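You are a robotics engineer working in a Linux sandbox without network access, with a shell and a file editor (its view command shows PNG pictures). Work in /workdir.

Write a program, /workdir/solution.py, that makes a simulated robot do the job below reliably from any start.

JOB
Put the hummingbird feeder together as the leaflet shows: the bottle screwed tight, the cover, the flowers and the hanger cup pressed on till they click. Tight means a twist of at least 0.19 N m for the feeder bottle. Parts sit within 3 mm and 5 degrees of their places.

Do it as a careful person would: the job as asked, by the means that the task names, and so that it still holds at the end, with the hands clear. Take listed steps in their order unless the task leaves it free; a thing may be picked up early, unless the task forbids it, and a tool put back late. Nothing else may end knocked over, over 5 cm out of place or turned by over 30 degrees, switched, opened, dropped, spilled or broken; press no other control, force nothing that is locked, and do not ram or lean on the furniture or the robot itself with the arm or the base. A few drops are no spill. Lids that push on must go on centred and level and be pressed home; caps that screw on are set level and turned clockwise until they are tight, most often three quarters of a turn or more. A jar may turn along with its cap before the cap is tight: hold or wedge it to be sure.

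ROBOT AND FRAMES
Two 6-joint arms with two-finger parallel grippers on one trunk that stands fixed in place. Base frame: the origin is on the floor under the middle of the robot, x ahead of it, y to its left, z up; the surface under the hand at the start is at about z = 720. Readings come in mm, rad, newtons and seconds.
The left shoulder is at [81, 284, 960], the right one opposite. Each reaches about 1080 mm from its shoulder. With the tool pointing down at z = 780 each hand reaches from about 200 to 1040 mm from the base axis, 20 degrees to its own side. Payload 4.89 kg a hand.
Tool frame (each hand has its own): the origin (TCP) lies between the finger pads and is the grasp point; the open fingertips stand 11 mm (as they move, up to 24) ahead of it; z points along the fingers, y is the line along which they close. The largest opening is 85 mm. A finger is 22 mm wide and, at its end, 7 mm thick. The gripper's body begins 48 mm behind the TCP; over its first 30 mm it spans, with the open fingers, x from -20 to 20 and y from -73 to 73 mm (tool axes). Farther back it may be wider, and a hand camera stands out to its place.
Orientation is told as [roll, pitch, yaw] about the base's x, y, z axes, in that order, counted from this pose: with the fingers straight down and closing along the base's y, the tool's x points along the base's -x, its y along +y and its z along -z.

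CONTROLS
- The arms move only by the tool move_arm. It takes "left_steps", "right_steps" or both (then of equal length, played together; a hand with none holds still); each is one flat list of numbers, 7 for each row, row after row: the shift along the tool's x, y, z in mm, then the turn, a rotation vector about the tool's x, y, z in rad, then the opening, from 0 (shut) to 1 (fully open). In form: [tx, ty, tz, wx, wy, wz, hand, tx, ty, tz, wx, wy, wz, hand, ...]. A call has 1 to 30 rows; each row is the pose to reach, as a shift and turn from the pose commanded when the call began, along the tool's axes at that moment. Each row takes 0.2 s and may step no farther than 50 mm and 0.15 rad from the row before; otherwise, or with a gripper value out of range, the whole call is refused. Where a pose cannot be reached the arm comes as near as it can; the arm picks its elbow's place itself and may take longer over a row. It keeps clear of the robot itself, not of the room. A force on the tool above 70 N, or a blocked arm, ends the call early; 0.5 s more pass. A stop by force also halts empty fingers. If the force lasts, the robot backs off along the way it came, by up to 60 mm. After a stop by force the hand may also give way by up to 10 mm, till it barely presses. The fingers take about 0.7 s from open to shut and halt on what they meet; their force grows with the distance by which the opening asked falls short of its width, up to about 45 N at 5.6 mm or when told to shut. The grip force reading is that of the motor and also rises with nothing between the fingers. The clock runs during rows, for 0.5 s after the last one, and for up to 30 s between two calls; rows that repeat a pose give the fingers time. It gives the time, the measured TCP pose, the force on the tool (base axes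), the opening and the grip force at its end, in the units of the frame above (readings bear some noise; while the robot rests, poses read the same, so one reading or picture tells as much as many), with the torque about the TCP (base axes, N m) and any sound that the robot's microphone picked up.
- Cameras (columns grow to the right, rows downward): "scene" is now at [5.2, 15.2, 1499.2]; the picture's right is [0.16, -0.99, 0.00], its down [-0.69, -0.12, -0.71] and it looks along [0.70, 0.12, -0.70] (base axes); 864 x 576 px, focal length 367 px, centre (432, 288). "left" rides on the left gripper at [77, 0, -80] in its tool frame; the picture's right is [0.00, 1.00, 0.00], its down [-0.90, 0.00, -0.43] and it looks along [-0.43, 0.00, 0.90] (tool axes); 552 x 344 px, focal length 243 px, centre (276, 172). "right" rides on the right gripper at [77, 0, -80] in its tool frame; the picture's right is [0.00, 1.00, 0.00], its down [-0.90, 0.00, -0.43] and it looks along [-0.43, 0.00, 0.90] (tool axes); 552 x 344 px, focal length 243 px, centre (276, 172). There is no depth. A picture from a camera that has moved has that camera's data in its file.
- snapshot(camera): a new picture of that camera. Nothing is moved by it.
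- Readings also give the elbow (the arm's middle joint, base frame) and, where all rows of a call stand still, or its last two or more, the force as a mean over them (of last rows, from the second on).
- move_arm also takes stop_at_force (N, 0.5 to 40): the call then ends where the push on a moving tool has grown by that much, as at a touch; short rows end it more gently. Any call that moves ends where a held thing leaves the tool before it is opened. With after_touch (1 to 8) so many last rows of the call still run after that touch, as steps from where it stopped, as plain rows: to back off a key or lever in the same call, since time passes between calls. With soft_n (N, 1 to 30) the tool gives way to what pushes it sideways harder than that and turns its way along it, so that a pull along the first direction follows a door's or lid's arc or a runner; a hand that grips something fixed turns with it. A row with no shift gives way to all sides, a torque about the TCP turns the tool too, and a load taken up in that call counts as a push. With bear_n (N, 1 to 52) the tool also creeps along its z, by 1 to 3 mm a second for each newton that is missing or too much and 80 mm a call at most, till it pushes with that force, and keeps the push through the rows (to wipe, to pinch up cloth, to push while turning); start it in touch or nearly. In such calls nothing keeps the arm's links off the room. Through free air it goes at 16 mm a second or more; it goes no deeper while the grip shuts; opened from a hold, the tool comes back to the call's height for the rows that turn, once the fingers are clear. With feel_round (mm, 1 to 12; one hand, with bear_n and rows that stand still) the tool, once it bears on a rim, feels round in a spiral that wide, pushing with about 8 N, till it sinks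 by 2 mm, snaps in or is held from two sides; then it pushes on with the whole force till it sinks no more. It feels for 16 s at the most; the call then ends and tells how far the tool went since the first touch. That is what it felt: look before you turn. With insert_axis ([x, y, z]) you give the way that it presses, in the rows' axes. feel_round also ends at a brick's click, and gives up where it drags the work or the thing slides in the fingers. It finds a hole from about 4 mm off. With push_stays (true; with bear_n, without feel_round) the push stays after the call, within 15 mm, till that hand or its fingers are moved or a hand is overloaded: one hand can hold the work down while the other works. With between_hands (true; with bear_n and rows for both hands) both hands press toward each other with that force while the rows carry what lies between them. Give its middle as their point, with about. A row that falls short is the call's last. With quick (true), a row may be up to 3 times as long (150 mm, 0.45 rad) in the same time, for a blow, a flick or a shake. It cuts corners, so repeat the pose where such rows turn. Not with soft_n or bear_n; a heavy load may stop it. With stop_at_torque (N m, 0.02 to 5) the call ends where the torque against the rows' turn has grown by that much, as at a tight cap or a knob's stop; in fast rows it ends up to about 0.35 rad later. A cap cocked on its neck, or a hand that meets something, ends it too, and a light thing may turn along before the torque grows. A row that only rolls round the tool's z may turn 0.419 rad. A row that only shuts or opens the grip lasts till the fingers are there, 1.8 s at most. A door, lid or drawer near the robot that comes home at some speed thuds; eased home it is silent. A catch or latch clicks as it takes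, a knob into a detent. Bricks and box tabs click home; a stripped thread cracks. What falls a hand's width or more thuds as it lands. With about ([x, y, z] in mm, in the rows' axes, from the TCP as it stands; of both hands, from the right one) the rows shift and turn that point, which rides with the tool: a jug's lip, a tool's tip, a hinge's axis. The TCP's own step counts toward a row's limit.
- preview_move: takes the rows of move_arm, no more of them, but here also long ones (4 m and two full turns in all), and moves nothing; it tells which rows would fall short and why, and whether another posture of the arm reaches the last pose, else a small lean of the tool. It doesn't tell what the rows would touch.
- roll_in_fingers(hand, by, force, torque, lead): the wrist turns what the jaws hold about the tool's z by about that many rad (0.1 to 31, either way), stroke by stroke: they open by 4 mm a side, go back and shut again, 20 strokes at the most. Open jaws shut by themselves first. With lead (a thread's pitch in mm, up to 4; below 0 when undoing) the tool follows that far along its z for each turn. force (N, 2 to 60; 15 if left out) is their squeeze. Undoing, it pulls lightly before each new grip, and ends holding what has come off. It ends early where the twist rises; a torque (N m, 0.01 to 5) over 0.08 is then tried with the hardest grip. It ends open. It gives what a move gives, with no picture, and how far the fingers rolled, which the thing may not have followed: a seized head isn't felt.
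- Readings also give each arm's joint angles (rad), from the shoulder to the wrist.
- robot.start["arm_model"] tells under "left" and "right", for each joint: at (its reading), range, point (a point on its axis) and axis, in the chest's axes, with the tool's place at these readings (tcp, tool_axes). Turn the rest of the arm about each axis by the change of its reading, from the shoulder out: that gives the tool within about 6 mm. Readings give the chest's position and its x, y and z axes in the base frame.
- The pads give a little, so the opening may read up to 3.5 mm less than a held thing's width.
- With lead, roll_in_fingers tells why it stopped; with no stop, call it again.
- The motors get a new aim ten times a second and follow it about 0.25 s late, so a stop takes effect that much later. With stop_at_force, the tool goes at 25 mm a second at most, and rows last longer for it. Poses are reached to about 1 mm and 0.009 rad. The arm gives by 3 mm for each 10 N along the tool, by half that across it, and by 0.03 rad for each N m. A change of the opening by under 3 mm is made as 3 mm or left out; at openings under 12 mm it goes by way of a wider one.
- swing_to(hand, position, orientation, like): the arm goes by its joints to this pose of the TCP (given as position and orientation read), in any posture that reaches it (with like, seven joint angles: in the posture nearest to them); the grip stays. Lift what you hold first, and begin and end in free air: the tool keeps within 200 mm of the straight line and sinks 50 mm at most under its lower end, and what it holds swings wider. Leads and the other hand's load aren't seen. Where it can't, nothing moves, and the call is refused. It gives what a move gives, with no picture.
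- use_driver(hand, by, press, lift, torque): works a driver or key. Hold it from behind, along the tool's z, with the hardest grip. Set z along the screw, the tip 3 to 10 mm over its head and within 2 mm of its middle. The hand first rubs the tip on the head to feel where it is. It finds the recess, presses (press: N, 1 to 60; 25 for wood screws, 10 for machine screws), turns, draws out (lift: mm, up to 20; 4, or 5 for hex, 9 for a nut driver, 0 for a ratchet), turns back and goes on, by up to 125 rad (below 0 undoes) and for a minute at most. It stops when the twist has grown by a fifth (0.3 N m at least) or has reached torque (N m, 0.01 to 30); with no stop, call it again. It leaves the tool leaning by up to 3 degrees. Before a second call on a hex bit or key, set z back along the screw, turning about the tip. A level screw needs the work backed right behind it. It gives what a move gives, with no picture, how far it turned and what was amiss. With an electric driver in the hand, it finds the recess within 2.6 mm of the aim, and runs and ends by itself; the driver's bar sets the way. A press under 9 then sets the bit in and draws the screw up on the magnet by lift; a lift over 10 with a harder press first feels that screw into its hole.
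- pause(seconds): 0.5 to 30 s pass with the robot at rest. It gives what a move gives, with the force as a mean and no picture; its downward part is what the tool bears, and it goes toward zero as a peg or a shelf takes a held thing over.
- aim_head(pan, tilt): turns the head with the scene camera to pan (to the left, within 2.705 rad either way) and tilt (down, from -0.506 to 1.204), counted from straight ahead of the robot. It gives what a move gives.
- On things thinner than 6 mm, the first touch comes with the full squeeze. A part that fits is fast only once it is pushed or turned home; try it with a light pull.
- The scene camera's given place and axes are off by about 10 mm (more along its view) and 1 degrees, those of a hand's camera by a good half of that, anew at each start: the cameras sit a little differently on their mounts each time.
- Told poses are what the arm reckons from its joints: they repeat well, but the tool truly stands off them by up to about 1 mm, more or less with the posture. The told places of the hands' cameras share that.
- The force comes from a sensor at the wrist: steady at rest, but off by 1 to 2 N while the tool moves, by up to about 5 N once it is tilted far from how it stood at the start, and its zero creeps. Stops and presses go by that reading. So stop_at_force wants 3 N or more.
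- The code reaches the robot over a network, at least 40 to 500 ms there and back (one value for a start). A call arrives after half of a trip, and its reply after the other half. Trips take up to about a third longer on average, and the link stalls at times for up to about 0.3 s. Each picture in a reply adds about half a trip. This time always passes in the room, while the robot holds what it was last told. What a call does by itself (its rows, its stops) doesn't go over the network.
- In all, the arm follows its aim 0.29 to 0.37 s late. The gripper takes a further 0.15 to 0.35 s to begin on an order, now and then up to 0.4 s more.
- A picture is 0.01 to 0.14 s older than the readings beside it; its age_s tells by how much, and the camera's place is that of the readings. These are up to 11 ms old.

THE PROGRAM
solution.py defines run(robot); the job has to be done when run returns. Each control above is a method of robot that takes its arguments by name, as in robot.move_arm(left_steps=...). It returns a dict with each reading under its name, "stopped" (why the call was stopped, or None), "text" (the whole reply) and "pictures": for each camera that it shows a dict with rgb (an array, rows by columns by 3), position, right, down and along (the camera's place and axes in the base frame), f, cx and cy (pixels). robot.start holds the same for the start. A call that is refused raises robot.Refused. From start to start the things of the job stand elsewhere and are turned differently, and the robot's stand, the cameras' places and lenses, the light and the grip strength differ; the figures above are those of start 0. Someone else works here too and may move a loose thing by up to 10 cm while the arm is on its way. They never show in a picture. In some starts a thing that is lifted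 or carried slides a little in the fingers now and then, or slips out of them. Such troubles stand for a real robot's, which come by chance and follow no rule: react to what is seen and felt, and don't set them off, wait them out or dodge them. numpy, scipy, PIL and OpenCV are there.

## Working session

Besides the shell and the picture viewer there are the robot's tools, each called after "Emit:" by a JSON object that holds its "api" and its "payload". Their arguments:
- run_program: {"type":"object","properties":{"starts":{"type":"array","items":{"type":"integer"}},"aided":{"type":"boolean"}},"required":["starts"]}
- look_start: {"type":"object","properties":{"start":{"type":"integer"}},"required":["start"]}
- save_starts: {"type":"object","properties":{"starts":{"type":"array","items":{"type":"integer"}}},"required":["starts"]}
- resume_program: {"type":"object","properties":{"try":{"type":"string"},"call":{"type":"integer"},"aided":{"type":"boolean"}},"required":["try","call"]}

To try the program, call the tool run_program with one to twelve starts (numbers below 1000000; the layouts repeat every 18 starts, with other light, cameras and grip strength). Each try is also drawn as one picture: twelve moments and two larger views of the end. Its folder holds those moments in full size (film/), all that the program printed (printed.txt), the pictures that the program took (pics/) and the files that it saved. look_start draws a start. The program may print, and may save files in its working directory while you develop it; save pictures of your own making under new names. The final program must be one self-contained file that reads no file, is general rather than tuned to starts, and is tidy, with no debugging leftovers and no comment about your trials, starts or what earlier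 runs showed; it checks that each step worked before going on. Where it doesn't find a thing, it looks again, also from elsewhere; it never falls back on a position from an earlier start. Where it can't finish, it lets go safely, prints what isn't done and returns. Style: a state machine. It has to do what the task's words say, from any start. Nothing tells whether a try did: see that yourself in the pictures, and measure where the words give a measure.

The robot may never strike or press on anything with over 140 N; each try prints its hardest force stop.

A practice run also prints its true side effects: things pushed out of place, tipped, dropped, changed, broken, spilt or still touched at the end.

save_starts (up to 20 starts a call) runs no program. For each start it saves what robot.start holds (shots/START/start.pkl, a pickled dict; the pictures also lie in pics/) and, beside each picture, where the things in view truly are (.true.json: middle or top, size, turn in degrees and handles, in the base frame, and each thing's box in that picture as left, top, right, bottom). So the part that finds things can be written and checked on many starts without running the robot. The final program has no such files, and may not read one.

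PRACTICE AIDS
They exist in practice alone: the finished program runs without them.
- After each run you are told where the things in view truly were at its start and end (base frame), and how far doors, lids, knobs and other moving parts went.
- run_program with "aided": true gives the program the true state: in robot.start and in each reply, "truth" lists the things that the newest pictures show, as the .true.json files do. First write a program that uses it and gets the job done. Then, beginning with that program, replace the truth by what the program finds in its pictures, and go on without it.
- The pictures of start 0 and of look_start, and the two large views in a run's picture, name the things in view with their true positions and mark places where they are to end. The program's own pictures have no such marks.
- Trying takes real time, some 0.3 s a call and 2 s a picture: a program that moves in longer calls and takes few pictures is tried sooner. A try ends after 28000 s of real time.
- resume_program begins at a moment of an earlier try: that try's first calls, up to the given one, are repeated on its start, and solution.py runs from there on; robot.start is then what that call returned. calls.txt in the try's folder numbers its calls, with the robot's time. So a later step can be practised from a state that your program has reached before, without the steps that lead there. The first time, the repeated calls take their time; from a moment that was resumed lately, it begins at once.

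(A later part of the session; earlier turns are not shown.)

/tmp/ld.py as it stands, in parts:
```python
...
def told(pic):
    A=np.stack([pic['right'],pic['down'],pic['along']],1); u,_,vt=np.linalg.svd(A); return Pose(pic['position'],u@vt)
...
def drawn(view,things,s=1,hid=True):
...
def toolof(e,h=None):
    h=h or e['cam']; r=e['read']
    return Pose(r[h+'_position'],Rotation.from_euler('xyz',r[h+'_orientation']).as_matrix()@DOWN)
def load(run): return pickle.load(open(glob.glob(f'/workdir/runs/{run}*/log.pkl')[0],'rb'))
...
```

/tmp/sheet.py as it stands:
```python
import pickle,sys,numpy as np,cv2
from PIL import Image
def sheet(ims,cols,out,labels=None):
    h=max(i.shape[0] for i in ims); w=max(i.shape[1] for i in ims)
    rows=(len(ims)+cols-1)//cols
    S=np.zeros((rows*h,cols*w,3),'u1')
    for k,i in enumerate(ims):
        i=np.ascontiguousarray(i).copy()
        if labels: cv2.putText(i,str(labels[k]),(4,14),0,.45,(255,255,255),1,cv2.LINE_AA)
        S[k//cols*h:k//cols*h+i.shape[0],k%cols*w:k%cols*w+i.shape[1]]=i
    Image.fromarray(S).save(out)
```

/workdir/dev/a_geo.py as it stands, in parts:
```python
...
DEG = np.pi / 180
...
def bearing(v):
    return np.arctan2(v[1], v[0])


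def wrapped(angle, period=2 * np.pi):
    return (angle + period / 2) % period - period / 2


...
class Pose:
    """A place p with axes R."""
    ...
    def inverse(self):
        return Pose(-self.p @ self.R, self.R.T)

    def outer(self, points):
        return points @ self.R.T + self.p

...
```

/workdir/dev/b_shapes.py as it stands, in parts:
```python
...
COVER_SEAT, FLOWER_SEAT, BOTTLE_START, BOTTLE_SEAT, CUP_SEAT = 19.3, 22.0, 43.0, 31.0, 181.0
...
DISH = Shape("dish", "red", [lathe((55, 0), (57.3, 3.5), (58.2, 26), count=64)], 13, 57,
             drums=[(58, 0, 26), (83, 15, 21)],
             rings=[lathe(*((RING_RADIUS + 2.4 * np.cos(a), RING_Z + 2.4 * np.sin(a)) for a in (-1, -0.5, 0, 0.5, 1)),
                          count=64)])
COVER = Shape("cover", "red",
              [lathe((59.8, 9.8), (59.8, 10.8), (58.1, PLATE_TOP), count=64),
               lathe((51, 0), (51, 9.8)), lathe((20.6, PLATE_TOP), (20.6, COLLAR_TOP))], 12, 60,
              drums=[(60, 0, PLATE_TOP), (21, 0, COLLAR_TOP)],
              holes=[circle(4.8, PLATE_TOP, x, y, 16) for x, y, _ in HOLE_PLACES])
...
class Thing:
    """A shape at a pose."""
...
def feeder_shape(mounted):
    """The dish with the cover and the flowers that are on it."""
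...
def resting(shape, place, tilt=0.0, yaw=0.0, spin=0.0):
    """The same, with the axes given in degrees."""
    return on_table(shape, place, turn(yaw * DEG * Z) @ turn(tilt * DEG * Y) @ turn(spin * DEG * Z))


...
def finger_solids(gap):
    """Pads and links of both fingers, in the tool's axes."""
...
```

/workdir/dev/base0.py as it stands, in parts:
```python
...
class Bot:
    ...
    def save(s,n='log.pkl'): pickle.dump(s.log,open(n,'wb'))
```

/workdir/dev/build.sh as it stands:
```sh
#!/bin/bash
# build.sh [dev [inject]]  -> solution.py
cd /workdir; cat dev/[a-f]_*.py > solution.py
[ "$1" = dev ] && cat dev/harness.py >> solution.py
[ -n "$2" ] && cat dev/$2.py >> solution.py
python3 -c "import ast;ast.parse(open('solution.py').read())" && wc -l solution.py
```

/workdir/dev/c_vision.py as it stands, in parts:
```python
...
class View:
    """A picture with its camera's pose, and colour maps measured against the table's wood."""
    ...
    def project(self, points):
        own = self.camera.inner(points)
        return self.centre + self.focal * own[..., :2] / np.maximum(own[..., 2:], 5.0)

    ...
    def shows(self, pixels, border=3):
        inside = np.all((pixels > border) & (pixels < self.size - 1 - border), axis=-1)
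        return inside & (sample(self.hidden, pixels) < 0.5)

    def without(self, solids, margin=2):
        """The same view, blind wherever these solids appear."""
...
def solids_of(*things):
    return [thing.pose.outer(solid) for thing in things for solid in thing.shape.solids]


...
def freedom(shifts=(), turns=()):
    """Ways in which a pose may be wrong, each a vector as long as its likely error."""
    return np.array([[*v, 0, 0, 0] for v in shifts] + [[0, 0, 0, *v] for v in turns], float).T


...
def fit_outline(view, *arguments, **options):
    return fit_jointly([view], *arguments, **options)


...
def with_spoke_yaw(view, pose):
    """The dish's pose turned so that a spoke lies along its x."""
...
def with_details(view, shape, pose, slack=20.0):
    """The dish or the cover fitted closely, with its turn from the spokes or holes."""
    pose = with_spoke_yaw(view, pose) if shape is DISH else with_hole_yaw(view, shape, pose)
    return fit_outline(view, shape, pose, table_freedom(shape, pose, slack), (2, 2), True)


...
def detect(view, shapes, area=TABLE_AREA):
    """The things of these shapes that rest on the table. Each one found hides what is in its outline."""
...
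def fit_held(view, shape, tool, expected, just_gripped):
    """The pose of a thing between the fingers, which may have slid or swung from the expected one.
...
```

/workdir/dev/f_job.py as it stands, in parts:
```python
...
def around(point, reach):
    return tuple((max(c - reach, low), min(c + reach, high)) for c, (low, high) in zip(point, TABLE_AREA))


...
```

Emit:
{"api": "run_program", "payload": {"starts": [4001,4002,4003,4004,4005,4006,4007,4008,4009,4010,4011,4012], "aided": false}}

```text
start 4001: the program ran to its end; ended at 708 s after 271 calls; force stops 0; side effects: none; picture: runs/056_start4001/film.png
truly, at the start (base frame, mm): feeder dish middle [803.0, 206.0, 733.0], turned -91.0 degrees; feeder cover middle [669.0, 433.0, 736.0], turned -47.0 degrees; feeder flower middle [624.0, 202.0, 732.0], turned 90.0 degrees; feeder flower middle [984.0, 120.0, 732.0], turned -40.0 degrees; feeder flower middle [638.0, 73.0, 732.0], turned 48.0 degrees; feeder flower middle [670.0, 135.0, 732.0], turned -133.0 degrees; feeder bottle middle [847.0, -151.0, 748.0], turned -164.0 degrees; hanger cup middle [854.0, 394.0, 744.0], turned 95.0 degrees; flower block middle [725.0, -15.0, 729.0], turned -90.0 degrees; bottle block middle [860.0, 30.0, 732.0], turned -90.0 degrees
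truly, at the end (base frame, mm): feeder dish middle [577.0, -64.0, 733.0], turned -103.0 degrees; feeder cover middle [577.0, -64.0, 756.0], turned -73.0 degrees; feeder flower middle [613.0, -83.0, 754.0], turned 88.0 degrees; feeder flower middle [558.0, -100.0, 754.0], turned -132.0 degrees; feeder flower middle [596.0, -28.0, 754.0], turned -29.0 degrees; feeder flower middle [541.0, -45.0, 754.0], turned -144.0 degrees; feeder bottle middle [577.0, -64.0, 831.0], turned -100.0 degrees; hanger cup middle [577.0, -64.0, 931.0], turned 90.0 degrees
the cover is pressed home
the flower is pressed home
the flower is pressed home
the flower is pressed home
the flower is pressed home
the bottle is in the collar
the bottle took 3.0 turns and 0.35 N m; it stands +1.7 mm off its seat
the cup is pressed home
the feeder is put together

start 4002: the program ran to its end; ended at 764 s after 307 calls; force stops 0; side effects: none; picture: runs/056_start4002/film.png
truly, at the start (base frame, mm): feeder dish middle [615.0, 234.0, 733.0], turned 123.0 degrees; feeder cover middle [840.0, 360.0, 736.0], turned 81.0 degrees; feeder flower middle [890.0, 86.0, 732.0], turned -163.0 degrees; feeder flower middle [795.0, -217.0, 732.0], turned 119.0 degrees; feeder flower middle [882.0, 143.0, 732.0], turned 129.0 degrees; feeder flower middle [650.0, -118.0, 732.0], turned -126.0 degrees; feeder bottle middle [943.0, -50.0, 748.0], turned 53.0 degrees; hanger cup middle [797.0, 185.0, 744.0], turned 109.0 degrees; flower block middle [676.0, -154.0, 729.0], turned -107.0 degrees; bottle block middle [810.0, -70.0, 732.0], turned -90.0 degrees
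truly, at the end (base frame, mm): feeder dish middle [660.0, 79.0, 733.0], turned 101.0 degrees; feeder cover middle [660.0, 79.0, 756.0], turned 70.0 degrees; feeder flower middle [697.0, 96.0, 754.0], turned -134.0 degrees; feeder flower middle [623.0, 62.0, 754.0], turned -101.0 degrees; feeder flower middle [678.0, 42.0, 754.0], turned 135.0 degrees; feeder flower middle [643.0, 116.0, 754.0], turned -157.0 degrees; feeder bottle middle [660.0, 79.0, 831.0], turned 86.0 degrees; hanger cup middle [660.0, 79.0, 931.0], turned 90.0 degrees
the cover is pressed home
the flower is pressed home
the flower is pressed home
the flower is pressed home
the flower is pressed home
the bottle is in the collar
the bottle took 3.0 turns and 0.34 N m; it stands +0.0 mm off its seat
the cup is pressed home
the feeder is put together

start 4003: the program ran to its end; ended at 963 s after 390 calls; force stops 0; side effects: none; picture: runs/056_start4003/film.png
truly, at the start (base frame, mm): feeder dish middle [715.0, 197.0, 733.0], turned 88.0 degrees; feeder cover middle [737.0, 383.0, 736.0], turned 30.0 degrees; feeder flower middle [864.0, 276.0, 732.0], turned 54.0 degrees; feeder flower middle [786.0, 57.0, 732.0], turned 145.0 degrees; feeder flower middle [672.0, -41.0, 729.0], turned -28.0 degrees; feeder flower middle [796.0, -141.0, 732.0], turned -63.0 degrees; feeder bottle middle [958.0, 153.0, 748.0], turned -63.0 degrees; hanger cup middle [701.0, 607.0, 744.0], turned -135.0 degrees; flower block middle [716.0, -45.0, 729.0], turned -93.0 degrees; bottle block middle [860.0, 30.0, 732.0], turned -90.0 degrees
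truly, at the end (base frame, mm): feeder dish middle [718.0, 194.0, 733.0], turned 86.0 degrees; feeder cover middle [718.0, 194.0, 756.0], turned 26.0 degrees; feeder flower middle [757.0, 181.0, 754.0], turned 47.0 degrees; feeder flower middle [680.0, 207.0, 754.0], turned 146.0 degrees; feeder flower middle [705.0, 155.0, 754.0], turned -38.0 degrees; feeder flower middle [731.0, 233.0, 754.0], turned -150.0 degrees; feeder bottle middle [718.0, 194.0, 831.0], turned 69.0 degrees; hanger cup middle [718.0, 194.0, 931.0], turned 90.0 degrees
the cover is pressed home
mount: the flower has slipped out of the fingers
the flower is pressed home
the flower is pressed home
the flower is pressed home
the flower is pressed home
lift: the bottle has slipped out of the fingers
the bottle is in the collar
the bottle took 3.0 turns and 0.34 N m; it stands -0.3 mm off its seat
the cup is pressed home
the feeder is put together

start 4004: the program ran to its end; ended at 643 s after 269 calls; force stops 0; side effects: none; picture: runs/056_start4004/film.png
truly, at the start (base frame, mm): feeder dish middle [678.0, 305.0, 733.0], turned 107.0 degrees; feeder cover middle [910.0, 396.0, 736.0], turned 71.0 degrees; feeder flower middle [883.0, 41.0, 732.0], turned 91.0 degrees; feeder flower middle [739.0, -87.0, 732.0], turned 47.0 degrees; feeder flower middle [1022.0, 233.0, 732.0], turned 122.0 degrees; feeder flower middle [886.0, -94.0, 732.0], turned 55.0 degrees; feeder bottle middle [737.0, 33.0, 748.0], turned 11.0 degrees; hanger cup middle [855.0, 532.0, 744.0], turned -114.0 degrees; flower block middle [825.0, -15.0, 729.0], turned -90.0 degrees
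truly, at the end (base frame, mm): feeder dish middle [637.0, 218.0, 733.0], turned 97.0 degrees; feeder cover middle [637.0, 218.0, 756.0], turned 67.0 degrees; feeder flower middle [652.0, 180.0, 754.0], turned 43.0 degrees; feeder flower middle [599.0, 203.0, 754.0], turned 46.0 degrees; feeder flower middle [622.0, 256.0, 754.0], turned -77.0 degrees; feeder flower middle [675.0, 233.0, 754.0], turned 61.0 degrees; feeder bottle middle [637.0, 218.0, 831.0], turned -99.0 degrees; hanger cup middle [637.0, 218.0, 931.0], turned 90.0 degrees
the cover is pressed home
the flower is pressed home
the flower is pressed home
the flower is pressed home
the flower is pressed home
the bottle is in the collar
the bottle took 3.0 turns and 0.35 N m; it stands +2.0 mm off its seat
the cup is pressed home
the feeder is put together

start 4005: the program ran to its end; ended at 680 s after 279 calls; force stops 0; side effects: none; picture: runs/056_start4005/film.png
truly, at the start (base frame, mm): feeder dish middle [845.0, 159.0, 733.0], turned -80.0 degrees; feeder cover middle [851.0, 348.0, 736.0], turned -92.0 degrees; feeder flower middle [659.0, 111.0, 732.0], turned -91.0 degrees; feeder flower middle [630.0, 60.0, 732.0], turned 135.0 degrees; feeder flower middle [864.0, -193.0, 732.0], turned 96.0 degrees; feeder flower middle [599.0, -71.0, 732.0], turned 35.0 degrees; feeder bottle middle [801.0, -92.0, 748.0], turned 17.0 degrees; hanger cup middle [702.0, 512.0, 744.0], turned 172.0 degrees; flower block middle [725.0, -65.0, 729.0], turned -90.0 degrees
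truly, at the end (base frame, mm): feeder dish middle [662.0, 255.0, 733.0], turned -64.0 degrees; feeder cover middle [662.0, 255.0, 756.0], turned -94.0 degrees; feeder flower middle [636.0, 286.0, 754.0], turned -100.0 degrees; feeder flower middle [689.0, 224.0, 754.0], turned 115.0 degrees; feeder flower middle [693.0, 282.0, 754.0], turned 145.0 degrees; feeder flower middle [631.0, 228.0, 754.0], turned 43.0 degrees; feeder bottle middle [662.0, 255.0, 831.0], turned -103.0 degrees; hanger cup middle [662.0, 255.0, 931.0], turned -90.0 degrees
the cover is pressed home
the flower is pressed home
the flower is pressed home
the flower is pressed home
the flower is pressed home
the bottle is in the collar
the bottle took 3.0 turns and 0.38 N m; it stands +1.2 mm off its seat
the cup is pressed home
the feeder is put together

start 4006: the program ran to its end; ended at 748 s after 264 calls; force stops 0; side effects: none; picture: runs/056_start4006/film.png
truly, at the start (base frame, mm): feeder dish middle [807.0, 234.0, 733.0], turned -168.0 degrees; feeder cover middle [627.0, 523.0, 736.0], turned -162.0 degrees; feeder flower middle [805.0, 21.0, 732.0], turned 83.0 degrees; feeder flower middle [650.0, -203.0, 732.0], turned -35.0 degrees; feeder flower middle [889.0, -174.0, 732.0], turned 147.0 degrees; feeder flower middle [650.0, -19.0, 732.0], turned 138.0 degrees; feeder bottle middle [736.0, -269.0, 749.0], turned -158.0 degrees; hanger cup middle [624.0, 274.0, 744.0], turned -100.0 degrees; flower block middle [725.0, -115.0, 729.0], turned -90.0 degrees; bottle block middle [860.0, -70.0, 732.0], turned -90.0 degrees; leaflet middle [1046.0, 349.0, 853.0], turned -96.0 degrees
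truly, at the end (base frame, mm): feeder dish middle [681.0, 119.0, 733.0], turned -179.0 degrees; feeder cover middle [681.0, 119.0, 756.0], turned -179.0 degrees; feeder flower middle [710.0, 90.0, 754.0], turned 76.0 degrees; feeder flower middle [652.0, 89.0, 754.0], turned -24.0 degrees; feeder flower middle [709.0, 148.0, 754.0], turned 162.0 degrees; feeder flower middle [651.0, 147.0, 754.0], turned 90.0 degrees; feeder bottle middle [681.0, 119.0, 831.0], turned -47.0 degrees; hanger cup middle [681.0, 119.0, 931.0], turned 75.0 degrees
the cover is pressed home
the flower is pressed home
the flower is pressed home
the flower is pressed home
the flower is pressed home
the bottle is in the collar
the bottle took 3.0 turns and 0.35 N m; it stands +0.2 mm off its seat
the cup is pressed home
the feeder is put together

start 4007: the program ran to its end; ended at 733 s after 293 calls; force stops 0; side effects: none; picture: runs/056_start4007/film.png
truly, at the start (base frame, mm): feeder dish middle [911.0, 177.0, 733.0], turned -174.0 degrees; feeder cover middle [890.0, 401.0, 736.0], turned 111.0 degrees; feeder flower middle [852.0, -263.0, 732.0], turned -176.0 degrees; feeder flower middle [725.0, 142.0, 732.0], turned -166.0 degrees; feeder flower middle [962.0, 13.0, 732.0], turned 45.0 degrees; feeder flower middle [699.0, -116.0, 732.0], turned 107.0 degrees; feeder bottle middle [693.0, 19.0, 748.0], turned -100.0 degrees; hanger cup middle [759.0, 265.0, 744.0], turned -177.0 degrees; flower block middle [825.0, -115.0, 729.0], turned -90.0 degrees; bottle block middle [960.0, -70.0, 732.0], turned -90.0 degrees
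truly, at the end (base frame, mm): feeder dish middle [602.0, 197.0, 733.0], turned 178.0 degrees; feeder cover middle [602.0, 197.0, 756.0], turned 85.0 degrees; feeder flower middle [628.0, 165.0, 754.0], turned 146.0 degrees; feeder flower middle [576.0, 228.0, 754.0], turned -159.0 degrees; feeder flower middle [634.0, 223.0, 754.0], turned -58.0 degrees; feeder flower middle [571.0, 170.0, 754.0], turned 118.0 degrees; feeder bottle middle [602.0, 197.0, 831.0], turned 85.0 degrees; hanger cup middle [602.0, 197.0, 931.0], turned 90.0 degrees
the cover is pressed home
the flower is pressed home
the flower is pressed home
the flower is pressed home
the flower is pressed home
the bottle is in the collar
the bottle took 3.0 turns and 0.36 N m; it stands -1.0 mm off its seat
the cup is pressed home
the feeder is put together

start 4008: the program ran to its end; ended at 818 s after 300 calls; force stops 0; side effects: none; picture: runs/056_start4008/film.png
truly, at the start (base frame, mm): feeder dish middle [877.0, 156.0, 733.0], turned 88.0 degrees; feeder cover middle [937.0, 390.0, 736.0], turned -160.0 degrees; feeder flower middle [697.0, -173.0, 732.0], turned -27.0 degrees; feeder flower middle [672.0, -66.0, 732.0], turned -105.0 degrees; feeder flower middle [884.0, -206.0, 732.0], turned 124.0 degrees; feeder flower middle [855.0, -97.0, 732.0], turned -151.0 degrees; feeder bottle middle [1054.0, -129.0, 748.0], turned 5.0 degrees; hanger cup middle [840.0, 550.0, 744.0], turned -150.0 degrees; flower block middle [775.0, -65.0, 729.0], turned -90.0 degrees; bottle block middle [910.0, -20.0, 732.0], turned -90.0 degrees
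truly, at the end (base frame, mm): feeder dish middle [642.0, 97.0, 733.0], turned 97.0 degrees; feeder cover middle [642.0, 97.0, 756.0], turned -173.0 degrees; feeder flower middle [616.0, 65.0, 754.0], turned -11.0 degrees; feeder flower middle [667.0, 130.0, 754.0], turned -85.0 degrees; feeder flower middle [674.0, 72.0, 754.0], turned 101.0 degrees; feeder flower middle [609.0, 122.0, 754.0], turned 176.0 degrees; feeder bottle middle [642.0, 97.0, 831.0], turned -145.0 degrees; hanger cup middle [642.0, 97.0, 931.0], turned 74.0 degrees
the cover is pressed home
the flower is pressed home
the flower is pressed home
the flower is pressed home
the flower is pressed home
the bottle is in the collar
the bottle took 3.0 turns and 0.37 N m; it stands +0.7 mm off its seat
the cup is pressed home
the feeder is put together

start 4009: the program ran to its end; ended at 984 s after 364 calls; force stops 0; side effects: none; picture: runs/056_start4009/film.png
truly, at the start (base frame, mm): feeder dish middle [927.0, 114.0, 733.0], turned -169.0 degrees; feeder cover middle [713.0, 323.0, 736.0], turned 102.0 degrees; feeder flower middle [743.0, 76.0, 732.0], turned 13.0 degrees; feeder flower middle [968.0, -197.0, 732.0], turned 59.0 degrees; feeder flower middle [742.0, -117.0, 732.0], turned 74.0 degrees; feeder flower middle [789.0, -12.0, 732.0], turned 94.0 degrees; feeder bottle middle [731.0, -310.0, 748.0], turned -78.0 degrees; hanger cup middle [908.0, 309.0, 744.0], turned 32.0 degrees; flower block middle [665.0, -100.0, 729.0], turned -106.0 degrees
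truly, at the end (base frame, mm): feeder dish middle [615.0, 137.0, 733.0], turned 179.0 degrees; feeder cover middle [615.0, 137.0, 756.0], turned 89.0 degrees; feeder flower middle [586.0, 167.0, 754.0], turned 16.0 degrees; feeder flower middle [644.0, 165.0, 754.0], turned 61.0 degrees; feeder flower middle [643.0, 107.0, 754.0], turned -128.0 degrees; feeder flower middle [585.0, 109.0, 754.0], turned 103.0 degrees; feeder bottle middle [615.0, 137.0, 831.0], turned -96.0 degrees; hanger cup middle [615.0, 137.0, 931.0], turned -78.0 degrees
lay_down: the dish has slipped out of the fingers
the cover is pressed home
the flower is pressed home
the flower is pressed home
the flower is pressed home
the flower is pressed home
the bottle is in the collar
the bottle took 3.0 turns and 0.35 N m; it stands +1.9 mm off its seat
the cup is pressed home
the feeder is put together

start 4010: the program ran to its end; ended at 794 s after 312 calls; force stops 0; side effects: none; picture: runs/056_start4010/film.png
truly, at the start (base frame, mm): feeder dish middle [783.0, 223.0, 733.0], turned 72.0 degrees; feeder cover middle [771.0, 580.0, 736.0], turned -19.0 degrees; feeder flower middle [727.0, 402.0, 732.0], turned -167.0 degrees; feeder flower middle [981.0, 43.0, 732.0], turned 61.0 degrees; feeder flower middle [818.0, -210.0, 732.0], turned 127.0 degrees; feeder flower middle [690.0, 29.0, 732.0], turned 78.0 degrees; feeder bottle middle [969.0, 400.0, 748.0], turned 18.0 degrees; hanger cup middle [863.0, 457.0, 744.0], turned 85.0 degrees; flower block middle [775.0, -15.0, 729.0], turned -90.0 degrees; bottle block middle [910.0, 30.0, 732.0], turned -90.0 degrees
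truly, at the end (base frame, mm): feeder dish middle [644.0, 157.0, 733.0], turned 58.0 degrees; feeder cover middle [644.0, 157.0, 756.0], turned -32.0 degrees; feeder flower middle [684.0, 166.0, 754.0], turned -170.0 degrees; feeder flower middle [635.0, 197.0, 754.0], turned 1.0 degrees; feeder flower middle [653.0, 117.0, 754.0], turned -152.0 degrees; feeder flower middle [604.0, 148.0, 754.0], turned 76.0 degrees; feeder bottle middle [644.0, 157.0, 831.0], turned 86.0 degrees; hanger cup middle [644.0, 157.0, 931.0], turned -90.0 degrees
the cover is pressed home
the flower is pressed home
the flower is pressed home
the flower is pressed home
the flower is pressed home
the bottle is in the collar
the bottle took 3.0 turns and 0.35 N m; it stands +0.4 mm off its seat
the cup is pressed home
the feeder is put together

start 4011: the program ran to its end; ended at 983 s after 421 calls; force stops 0; side effects: none; picture: runs/056_start4011/film.png
truly, at the start (base frame, mm): feeder dish middle [881.0, 47.0, 733.0], turned 101.0 degrees; feeder cover middle [889.0, 296.0, 736.0], turned 143.0 degrees; feeder flower middle [876.0, -302.0, 732.0], turned -132.0 degrees; feeder flower middle [560.0, -274.0, 732.0], turned -75.0 degrees; feeder flower middle [667.0, 0.0, 732.0], turned 170.0 degrees; feeder flower middle [760.0, -262.0, 732.0], turned -90.0 degrees; feeder bottle middle [871.0, -188.0, 748.0], turned 101.0 degrees; hanger cup middle [541.0, 284.0, 744.0], turned 95.0 degrees; flower block middle [725.0, -165.0, 729.0], turned -90.0 degrees; bottle block middle [860.0, -120.0, 732.0], turned -90.0 degrees
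truly, at the end (base frame, mm): feeder dish middle [658.0, 126.0, 733.0], turned 104.0 degrees; feeder cover middle [658.0, 126.0, 756.0], turned 139.0 degrees; feeder flower middle [656.0, 167.0, 754.0], turned -8.0 degrees; feeder flower middle [617.0, 123.0, 754.0], turned 110.0 degrees; feeder flower middle [661.0, 85.0, 754.0], turned -150.0 degrees; feeder flower middle [699.0, 129.0, 754.0], turned -48.0 degrees; feeder bottle middle [658.0, 126.0, 831.0], turned -95.0 degrees; hanger cup middle [658.0, 126.0, 931.0], turned -90.0 degrees
the cover is pressed home
mount: the flower has slipped out of the fingers
the flower is pressed home
the flower is pressed home
the flower is pressed home
mount: the flower can't be put on as it is held now
the flower is pressed home
the bottle is in the collar
the bottle took 3.0 turns and 0.34 N m; it stands +0.8 mm off its seat
the cup is pressed home
the feeder is put together

start 4012: the program ran to its end; ended at 844 s after 327 calls; force stops 0; side effects: none; picture: runs/056_start4012/film.png
truly, at the start (base frame, mm): feeder dish middle [704.0, 251.0, 733.0], turned 96.0 degrees; feeder cover middle [747.0, 497.0, 736.0], turned -91.0 degrees; feeder flower middle [802.0, 126.0, 732.0], turned -92.0 degrees; feeder flower middle [888.0, 182.0, 732.0], turned -15.0 degrees; feeder flower middle [660.0, -60.0, 732.0], turned 146.0 degrees; feeder flower middle [525.0, 154.0, 732.0], turned -144.0 degrees; feeder bottle middle [1017.0, 65.0, 748.0], turned 9.0 degrees; hanger cup middle [814.0, 612.0, 744.0], turned -13.0 degrees; flower block middle [725.0, -15.0, 729.0], turned -90.0 degrees; leaflet middle [1085.0, 401.0, 853.0], turned -90.0 degrees
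truly, at the end (base frame, mm): feeder dish middle [704.0, 249.0, 733.0], turned 93.0 degrees; feeder cover middle [704.0, 249.0, 756.0], turned -88.0 degrees; feeder flower middle [674.0, 277.0, 754.0], turned -98.0 degrees; feeder flower middle [732.0, 279.0, 754.0], turned 3.0 degrees; feeder flower middle [676.0, 219.0, 754.0], turned 177.0 degrees; feeder flower middle [734.0, 221.0, 754.0], turned -156.0 degrees; feeder bottle middle [704.0, 249.0, 831.0], turned 64.0 degrees; hanger cup middle [704.0, 249.0, 931.0], turned 101.0 degrees
the cover is pressed home
the flower is pressed home
the flower is pressed home
the flower is pressed home
the flower is pressed home
the bottle is in the collar
the bottle took 3.0 turns and 0.34 N m; it stands +0.1 mm off its seat
lay_down: the cup has slipped out of the fingers
the cup is pressed home
the feeder is put together
```

```bash
cd /workdir; cat > /tmp/yaw.py <<'EOF'
import pickle,glob,sys,numpy as np
w=lambda a:(a+15)%30-15
for f in sorted(sum((glob.glob(f'/workdir/runs/{r}*/log.pkl') for r in sys.argv[1:]),[])):
    L=pickle.load(open(f,'rb')); seq=[]
    for e in L:
        T={t['name']:t for t in e.get('truth') or []}
        if 'feeder dish' in T and 'feeder cover' in T and abs(T['feeder cover']['centre'][2]-756)<1.5 and np.hypot(*np.subtract(T['feeder cover']['centre'][:2],T['feeder dish']['centre'][:2]))<3:
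            b=T.get('feeder bottle'); st='-' if not b else 'T' if abs(b['centre'][2]-831)<1.5 else 'b' if abs(b['centre'][2]-843)<3 else '.'
            d=round(w(T['feeder cover']['yaw']-T['feeder dish']['yaw']))
            if st!='-' and (not seq or seq[-1]!=(st,d)): seq.append((st,d))
    print(f[14:-8],' '.join(f'{s}{d:+d}' for s,d in seq))
EOF
python3 /tmp/yaw.py 029 030 044 053
```

```text
029_start2002 .+0 .+1 b+0 T+0
029_start2003 .+0 b-1 b+0 T+0
029_start2004 .+0 .+1 .+0 b+0 b+1 T+1
029_start2005 .+0 .+1 .+0 b+0 T+0
029_start2006 .-1 b-1 T-1
029_start2007 .+0 .-1 b+0 T+0
029_start2008 .+0 .-1 .+0 .-1 b+0 T+0
029_start2009 .+0 .-1 .+0 b-1 b+0 T+0
029_start2010 .-1 .+0 b+0 T+0
029_start2011 .-1 b-1 T-1
029_start2012 .-1 .+0 b-1 T-1
029_start2013 .+0 .-1 b+0 T+0
030_start3006 .+0 .-1 b+0 T+0 T-1
030_start3007 .+0 .-1 .+0 b-1 T+0
030_start3009 .-1 .+0 .-1 b+0 b-1 T+0
030_start3011 .+0 .+1 b+0 T+0
030_start3013 .+0 b+0 T+1 T+0
030_start3014 .+1 .+0 .+1 b+1 T+0
030_start3015 .+0 b+0 b-1 T+0
030_start3017 .-1 .+0 .-1 b+0 b-1 T-1
030_start3019 .+0 b+0 T+0
030_start3020 .+0 .-1 .+0 .-1 .+0 b-1 T-1
030_start3022 .+1 .+0 .+1 b+1 T+0
030_start3023 .-1 .+0 b-1 T-1
044_start3008 .+0 b+0 b+1 T+0
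044_start3010 .+0 b+1 T+1 T+0
044_start3012 .+0 b+0 T+0
044_start3016 .+0 b+0 T+1
044_start3018 .+0 .-1 b-1 b+0 T+0
044_start3021 .+0 b+0 T+0
044_start3025 .-1 .+0 .-1 b+0 T+0 T-1
044_start3029 .+0 b+0 T+0
044_start3033 .+0 .-1 b-1 T+0
044_start3037 
044_start3040 .+1 b+1 T+0
044_start3041 .+0 .-1 .+0 b+0 T+0
053_start3022 .+1 .+0 b+0 T+0
053_start3024 .+0 b+0 T+0 T-1
053_start3026 .-1 b-1 T+0
053_start3027 .-1 .-2 b-2 b-1 T-1
053_start3028 .+0 .+1 .+0 b+0 T+0
053_start3030 .+0 .+1 .+0 .+1 b+1 T+0
053_start3033 .+0 .+1 .+0 b+0 T+0
053_start3037 .-1 .+0 .-1 b-1 T-1 T+0
```

View /workdir/runs/056_start4011/film.png

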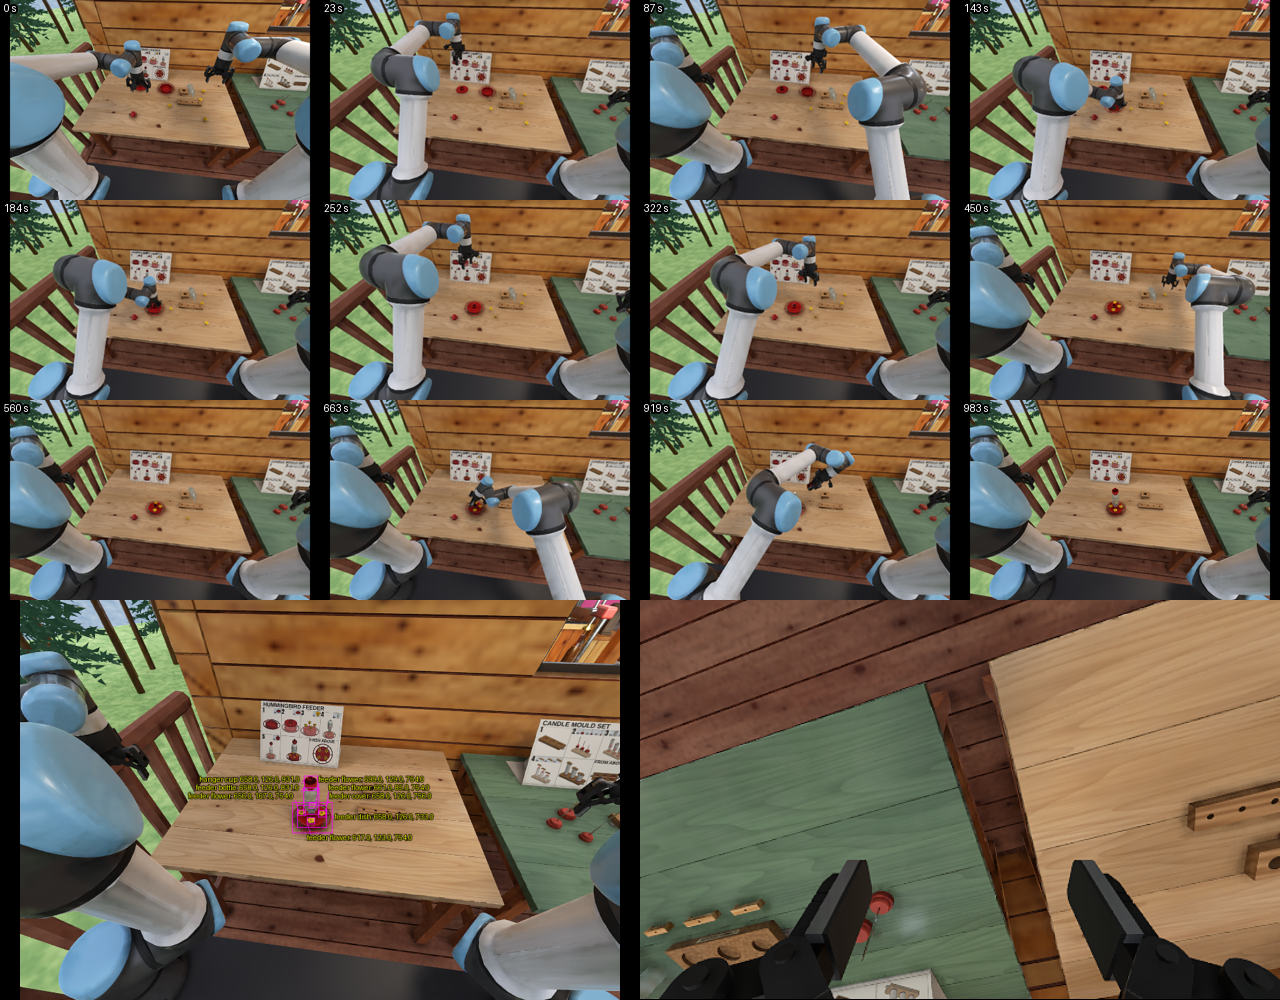

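```bash
cd /workdir; dev/build.sh dev
```

```text
2213 solution.py
```

Emit:
{"api": "run_program", "payload": {"starts": [4007,4011], "aided": true}}

```text
start 4007: the program ran to its end; ended at 903 s after 370 calls; force stops 0; side effects: none; picture: runs/057_start4007/film.png
truly, at the start (base frame, mm): feeder dish middle [911.0, 177.0, 733.0], turned -174.0 degrees; feeder cover middle [890.0, 401.0, 736.0], turned 111.0 degrees; feeder flower middle [852.0, -263.0, 732.0], turned -176.0 degrees; feeder flower middle [725.0, 142.0, 732.0], turned -166.0 degrees; feeder flower middle [962.0, 13.0, 732.0], turned 45.0 degrees; feeder flower middle [699.0, -116.0, 732.0], turned 107.0 degrees; feeder bottle middle [693.0, 19.0, 748.0], turned -100.0 degrees; hanger cup middle [759.0, 265.0, 744.0], turned -177.0 degrees; flower block middle [825.0, -115.0, 729.0], turned -90.0 degrees; bottle block middle [960.0, -70.0, 732.0], turned -90.0 degrees
truly, at the end (base frame, mm): feeder dish middle [600.0, 196.0, 733.0], turned 178.0 degrees; feeder cover middle [600.0, 196.0, 756.0], turned 87.0 degrees; feeder flower middle [628.0, 166.0, 754.0], turned 159.0 degrees; feeder flower middle [572.0, 226.0, 754.0], turned -169.0 degrees; feeder flower middle [630.0, 224.0, 754.0], turned -162.0 degrees; feeder flower middle [570.0, 169.0, 754.0], turned 118.0 degrees; feeder bottle middle [600.0, 196.0, 831.0], turned 82.0 degrees; hanger cup middle [600.0, 196.0, 931.0], turned 90.0 degrees
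the cover is pressed home
the flower is pressed home
the flower is pressed home
the flower is pressed home
lift: the flower has slipped out of the fingers
the flower is pressed home
the bottle is in the collar
the bottle took 3.0 turns and 0.35 N m; it stands -0.8 mm off its seat
the cup is pressed home
the feeder is put together

start 4011: the program ran to its end; ended at 978 s after 416 calls; force stops 0; side effects: none; picture: runs/057_start4011/film.png
truly, at the start (base frame, mm): feeder dish middle [881.0, 47.0, 733.0], turned 101.0 degrees; feeder cover middle [889.0, 296.0, 736.0], turned 143.0 degrees; feeder flower middle [876.0, -302.0, 732.0], turned -132.0 degrees; feeder flower middle [560.0, -274.0, 732.0], turned -75.0 degrees; feeder flower middle [667.0, 0.0, 732.0], turned 170.0 degrees; feeder flower middle [760.0, -262.0, 732.0], turned -90.0 degrees; feeder bottle middle [871.0, -188.0, 748.0], turned 101.0 degrees; hanger cup middle [541.0, 284.0, 744.0], turned 95.0 degrees; flower block middle [725.0, -165.0, 729.0], turned -90.0 degrees; bottle block middle [860.0, -120.0, 732.0], turned -90.0 degrees
truly, at the end (base frame, mm): feeder dish middle [664.0, 137.0, 733.0], turned 104.0 degrees; feeder cover middle [664.0, 137.0, 756.0], turned 134.0 degrees; feeder flower middle [663.0, 96.0, 754.0], turned -68.0 degrees; feeder flower middle [623.0, 138.0, 754.0], turned -69.0 degrees; feeder flower middle [664.0, 178.0, 754.0], turned 167.0 degrees; feeder flower middle [705.0, 136.0, 754.0], turned -68.0 degrees; feeder bottle middle [664.0, 137.0, 831.0], turned -94.0 degrees; hanger cup middle [664.0, 137.0, 931.0], turned -99.0 degrees
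lift: the dish has slipped out of the fingers
lay_down: the dish has slipped out of the fingers
the cover is pressed home
the flower is pressed home
the flower is pressed home
lift: the flower has slipped out of the fingers
the flower is pressed home
the flower is pressed home
the bottle is in the collar
the bottle took 3.0 turns and 0.34 N m; it stands +1.6 mm off its seat
the cup is pressed home
the feeder is put together
```

```bash
cd /workdir; cp versions/v10/solution.py solution.py; ls runs/056_start4011/pics | grep png | tr '\n' ' ' | cut -c1-1500; echo; sed -n 1,400p runs/056_start4011/calls.txt | cut -c1-110 | sed -n '55,115p'
```

```text
000_left.png 000_right.png 000_scene.png 005_scene.png 009_left.png 011_left.png 014_left.png 018_left.png 021_left.png 026_right.png 029_right.png 031_right.png 035_right.png 038_right.png 044_left.png 049_left.png 061_left.png 065_left.png 070_left.png 071_left.png 073_left.png 076_left.png 088_right.png 092_right.png 097_right.png 098_right.png 106_scene.png 109_left.png 111_left.png 114_left.png 117_left.png 120_left.png 125_right.png 127_right.png 129_right.png 133_right.png 135_right.png 139_left.png 141_left.png 143_left.png 147_left.png 151_right.png 155_right.png 159_right.png 160_right.png 162_right.png 165_right.png 174_right.png 179_right.png 183_right.png 184_right.png 186_right.png 188_right.png 198_right.png 202_right.png 207_right.png 208_right.png 210_right.png 212_right.png 221_right.png 225_right.png 229_right.png 230_right.png 233_right.png 236_right.png 244_right.png 246_right.png 248_right.png 257_right.png 259_right.png 261_right.png 272_right.png 274_right.png 284_scene.png 287_left.png 289_left.png 291_left.png 294_left.png 296_left.png 301_right.png 303_right.png 305_right.png 308_right.png 310_right.png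 314_right.png 318_right.png 322_right.png 323_right.png 326_right.png 328_right.png 338_right.png 342_right.png 346_right.png 355_right.png 359_right.png 363_right.png 364_right.png 366_right.png 368_right.png 379_right.png 384_right.png 427_right.png 430_left.png 434_left.png 438_left.png 439_left.png 443_left.png 445_left.png 464_left.png 466_left.

55 166.3 s snapshot
56 166.5 s snapshot
57 170.4 s move_arm
58 170.5 s snapshot
59 174.3 s move_arm
60 174.4 s snapshot
61 175.9 s move_arm
62 178.2 s move_arm
63 180.8 s move_arm
64 182.7 s move_arm
65 184.0 s move_arm
66 185.3 s move_arm
67 186.7 s move_arm
68 192.3 s move_arm
69 196.8 s move_arm
70 196.9 s snapshot
71 199.1 s move_arm
72 200.4 s move_arm
73 203.6 s move_arm
74 203.7 s snapshot
75 205.2 s move_arm
76 206.5 s move_arm
77 208.4 s move_arm
78 208.5 s snapshot
79 208.7 s snapshot
80 212.7 s move_arm
81 214.0 s pause
82 214.9 s move_arm
83 216.4 s move_arm
84 221.7 s move_arm
85 222.8 s aim_head
86 222.8 s snapshot
87 225.9 s move_arm
88 229.2 s move_arm
89 229.3 s snapshot
90 232.4 s move_arm
91 232.5 s snapshot
92 237.2 s move_arm
93 237.3 s snapshot
94 244.1 s move_arm
95 247.2 s move_arm
96 247.2 s snapshot
97 251.6 s move_arm
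98 251.6 s snapshot
99 256.4 s move_arm
100 263.6 s move_arm
101 267.8 s move_arm
102 267.8 s snapshot
103 270.9 s move_arm
104 271.0 s snapshot
105 274.9 s move_arm
106 275.0 s snapshot
107 281.8 s move_arm
108 284.0 s move_arm
109 284.1 s snapshot
110 288.4 s move_arm
111 288.5 s snapshot
112 293.8 s move_arm
113 305.3 s move_arm
114 305.4 s snapshot
115 310.2 s move_arm
```

```bash
cd /workdir; cat runs/056_start4011/pics/070_left.json | head -c 600; cat > /tmp/yw.py <<'EOF'
exec(open('/tmp/ld.py').read())
import json,os
from PIL import Image
run=sys.argv[1]; P=np.array(eval(sys.argv[2]),float)
for f in sorted(glob.glob(f'/workdir/runs/{run}/pics/*t.png')):
    n=int(os.path.basename(f)[:3])
    if n<40: continue
    j=json.load(open(f[:-4]+'.json')); j['rgb']=np.array(Image.open(f).convert('RGB'))
    pic={k:(np.array(v) if isinstance(v,list) else v) for k,v in j.items()}
    v=View(pic,told(pic),None if 'W' not in globals() else W.get(f[-8:]))
    px=v.project(P[None]+20*Z)
    if not v.shows(px,30)[0]: continue
    sh=feeder_shape([Thing(COVER,Pose(COVER_SEAT*Z))])
    d=detect(v,[sh],around(P,60))
    if not d: continue
    pose=d[0].pose
    sp=bearing(with_spoke_yaw(v,Pose(pose.p)).x)/DEG
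    print(os.path.basename(f),pose.p.round(0),f'score {d[0].score:.2f} spoke {sp%60:.1f} hole {bearing(pose.x)/DEG%90:.1f} rel {wrapped(bearing(pose.x)/DEG-45-sp,30):.1f}')
EOF
python3 /tmp/yw.py 056_start4011 "[658,126,720]"; python3 - <<'EOF'
from PIL import Image
ims=[Image.open(f'/workdir/runs/056_start4011/pics/{n}_left.png') for n in ('070','071','073','076')]
o=Image.new('RGB',(1104,688))
for k,i in enumerate(ims): o.paste(i,(552*(k%2),344*(k//2)))
o.save('/tmp/o.png')
EOF
```

```text
{"position": [790.1, 296.3, 901.7], "right": [0.0015, 1.0, 0.0028], "down": [0.8134, -0.0028, 0.5816], "along": [0.5816, 0.0013, -0.8134], "f": 243.3, "cx": 276.0, "cy": 172.0, "age_s": 0.041}109_left.png [664. 140. 720.] score 0.86 spoke 39.0 hole 0.1 rel 6.1
114_left.png [663. 133. 720.] score 0.83 spoke 40.0 hole 90.0 rel 5.0
117_left.png [652. 136. 720.] score 0.90 spoke 40.0 hole 0.1 rel 5.1
120_left.png [656. 145. 720.] score 0.89 spoke 40.0 hole 0.1 rel 5.1
125_right.png [661. 139. 720.] score 0.80 spoke 40.0 hole 0.6 rel 5.6
129_right.png [660. 139. 720.] score 0.83 spoke 40.0 hole 1.4 rel 6.4
133_right.png [665. 133. 720.] score 0.86 spoke 40.0 hole 0.7 rel 5.7
139_left.png [671. 145. 720.] score 0.78 spoke 40.0 hole 90.0 rel 5.0
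141_left.png [659. 149. 720.] score 0.76 spoke 41.0 hole 0.2 rel 4.2
143_left.png [656. 140. 720.] score 0.78 spoke 40.0 hole 90.0 rel 5.0
147_left.png [664. 134. 720.] score 0.80 spoke 41.0 hole 0.6 rel 4.6
151_right.png [663. 137. 720.] score 0.67 spoke 43.0 hole 3.0 rel 5.0
159_right.png [663. 137. 720.] score 0.66 spoke 44.0 hole 3.5 rel 4.5
160_right.png [663. 137. 720.] score 0.66 spoke 44.0 hole 3.0 rel 4.0
162_right.png [664. 144. 720.] score 0.67 spoke 9.0 hole 86.4 rel 2.4
287_left.png [661. 131. 720.] score 0.81 spoke 42.0 hole 1.1 rel 4.1
291_left.png [662. 125. 720.] score 0.78 spoke 43.0 hole 3.2 rel 5.2
294_left.png [649. 127. 720.] score 0.85 spoke 44.0 hole 0.1 rel 1.1
296_left.png [654. 136. 720.] score 0.86 spoke 43.0 hole 2.8 rel 4.8
301_right.png [659. 132. 720.] score 0.75 spoke 46.0 hole 85.3 rel -5.7
305_right.png [657. 129. 720.] score 0.81 spoke 43.0 hole 2.4 rel 4.4
308_right.png [663. 123. 720.] score 0.83 spoke 43.0 hole 3.5 rel 5.5
366_right.png [655. 133. 720.] score 0.66 spoke 6.0 hole 81.9 rel 0.9
379_right.png [659. 133. 720.] score 0.75 spoke 45.0 hole 5.1 rel 5.1
384_right.png [659. 134. 720.] score 0.71 spoke 44.0 hole 4.3 rel 5.3
427_right.png [658. 134. 720.] score 0.76 spoke 44.0 hole 4.1 rel 5.1
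430_left.png [653. 131. 720.] score 0.80 spoke 43.0 hole 27.5 rel -0.5
438_left.png [653. 131. 720.] score 0.78 spoke 43.0 hole 27.4 rel -0.6
439_left.png [653. 131. 720.] score 0.78 spoke 43.0 hole 27.3 rel -0.7
443_left.png [650. 131. 720.] score 0.64 spoke 46.0 hole 78.6 rel -12.4
464_left.png [667. 123. 720.] score 0.73 spoke 44.0 hole 83.0 rel -6.0
466_left.png [659. 133. 720.] score 0.75 spoke 43.0 hole 13.8 rel -14.2
```

View /tmp/o.png

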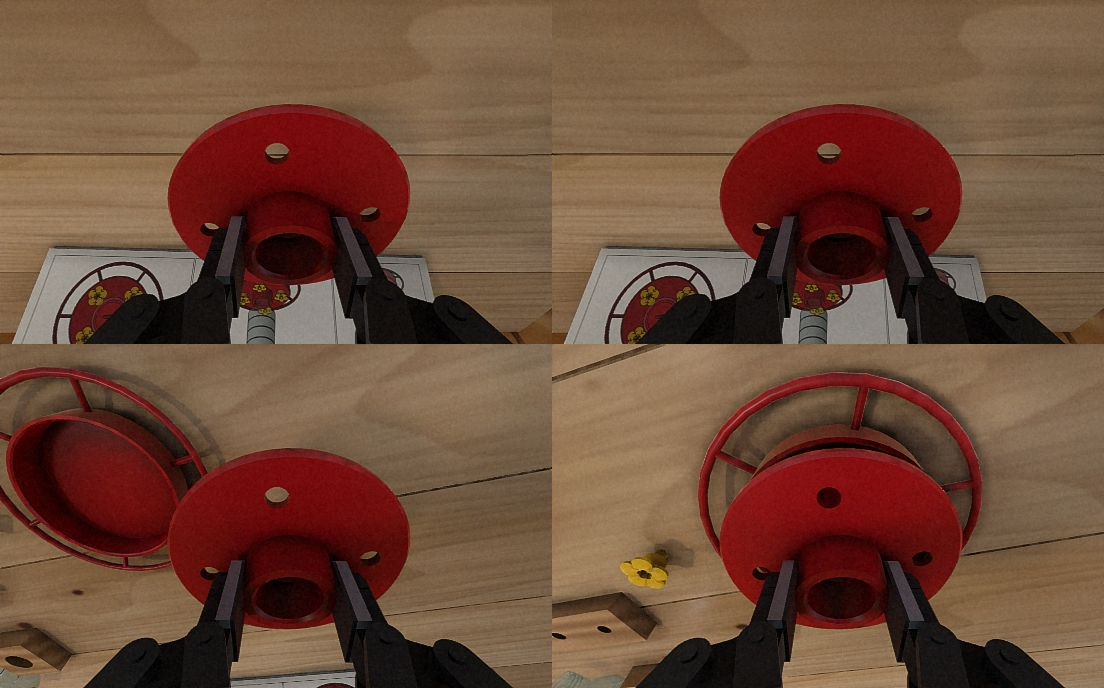

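```bash
cd /workdir; grep -m2 "mount left\|mount right" runs/057_start4011/trace.txt; cat > /tmp/yw2.py <<'EOF'
exec(open('/tmp/ld.py').read())
import json,os
from PIL import Image
L=load('057_start4011')
e=[e for e in L if e.get('cam')=='left' and 'camera' in e][8]
corr=told(e['pic']).inverse()@Pose(*e['camera']); tm=toolof(e).inverse()@told(e['pic'])
def getv(n):
    f=f'/workdir/runs/056_start4011/pics/{n:03d}_left.png'
    j=json.load(open(f[:-4]+'.json')); j['rgb']=np.array(Image.open(f).convert('RGB'))
    pic={k:(np.array(v) if isinstance(v,list) else v) for k,v in j.items()}
    return pic,told(pic)@corr,told(pic)@tm.inverse()
W=View(*getv(9)[:2]).wood
def vw(n,gap):
    pic,cam,tool=getv(n); return View(pic,cam,W).without([tool.outer(s) for s in finger_solids(gap)],3),tool
for n in (61,65):
    v,tool=vw(n,62); d=detect(v,[COVER],around(np.array([889,296,720.]),150)); print(n,[(t.pose.p.round(1),round(bearing(t.pose.x)/DEG%90,1),t.score) for t in d], tool.p.round(1))
cov=d[0].pose if d else detect(vw(61,62)[0],[COVER],around(np.array([889,296,720.]),150))[0].pose
held=tool.inverse()@cov
ims=[]
for n in (70,71,73,76):
    v,tool=vw(n,41); f=fit_held(v,COVER,tool,tool@held,n==70); held=tool.inverse()@f.pose
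    print(n,'cover',f.pose.p.round(1),round(bearing(f.pose.x)/DEG%90,1),f'sup{f.support:.2f} tilt{Thing(COVER,f.pose).tilt/DEG:.1f}', 'in hand',round(bearing(held.x)/DEG,1))
    ims.append(drawn(v,[Thing(COVER,f.pose)],2)[160:600,260:900])
    if n>72:
        b=v.without(solids_of(Thing(COVER,f.pose)),3); p=resting(DISH,np.array([662,138,720.]),0,40)
        p=fit_outline(b,DISH,p,freedom([8*X,8*Y]),(12,4,2)).pose; t=with_details(b,DISH,p,8)
        print('   dish',t.pose.p.round(1),round(bearing(t.pose.x)/DEG%60,1),t.support)
cv2.imwrite('/tmp/o.png',np.vstack([np.hstack(ims[:2]),np.hstack(ims[2:])])[...,::-1])
EOF
python3 /tmp/yw2.py
```

```text
   # mount left [ 78.71  -6.66 -74.66] [-0.348  -0.3453  1.5346]
   # mount right [ 81.94  -4.05 -83.61] [-0.3518 -0.3543  1.541 ]
61 [(array([888.1, 296.4, 720. ]), np.float64(8.2), np.float64(0.8695329277961668))] [879.8 297.2 836.1]
65 [(array([887.5, 296.5, 720. ]), np.float64(8.0), np.float64(0.8133630103267098))] [885.5 296.8 758.9]
70 cover [881.2 296.3 797.7] 8.2 sup0.85 tilt1.2 in hand 171.5
71 cover [881.2 296.3 797.7] 8.2 sup0.85 tilt1.1 in hand 171.6
73 cover [691.2 271.8 799.8] 85.3 sup0.81 tilt0.3 in hand 171.5
   dish [661.6 138.7 720. ] 39.0 0.771754426905798
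76 cover [661.2 138.9 757.9] 83.9 sup0.72 tilt0.4 in hand 171.5
   dish [661.1 139.  720. ] 39.0 0.6063547664969943
```

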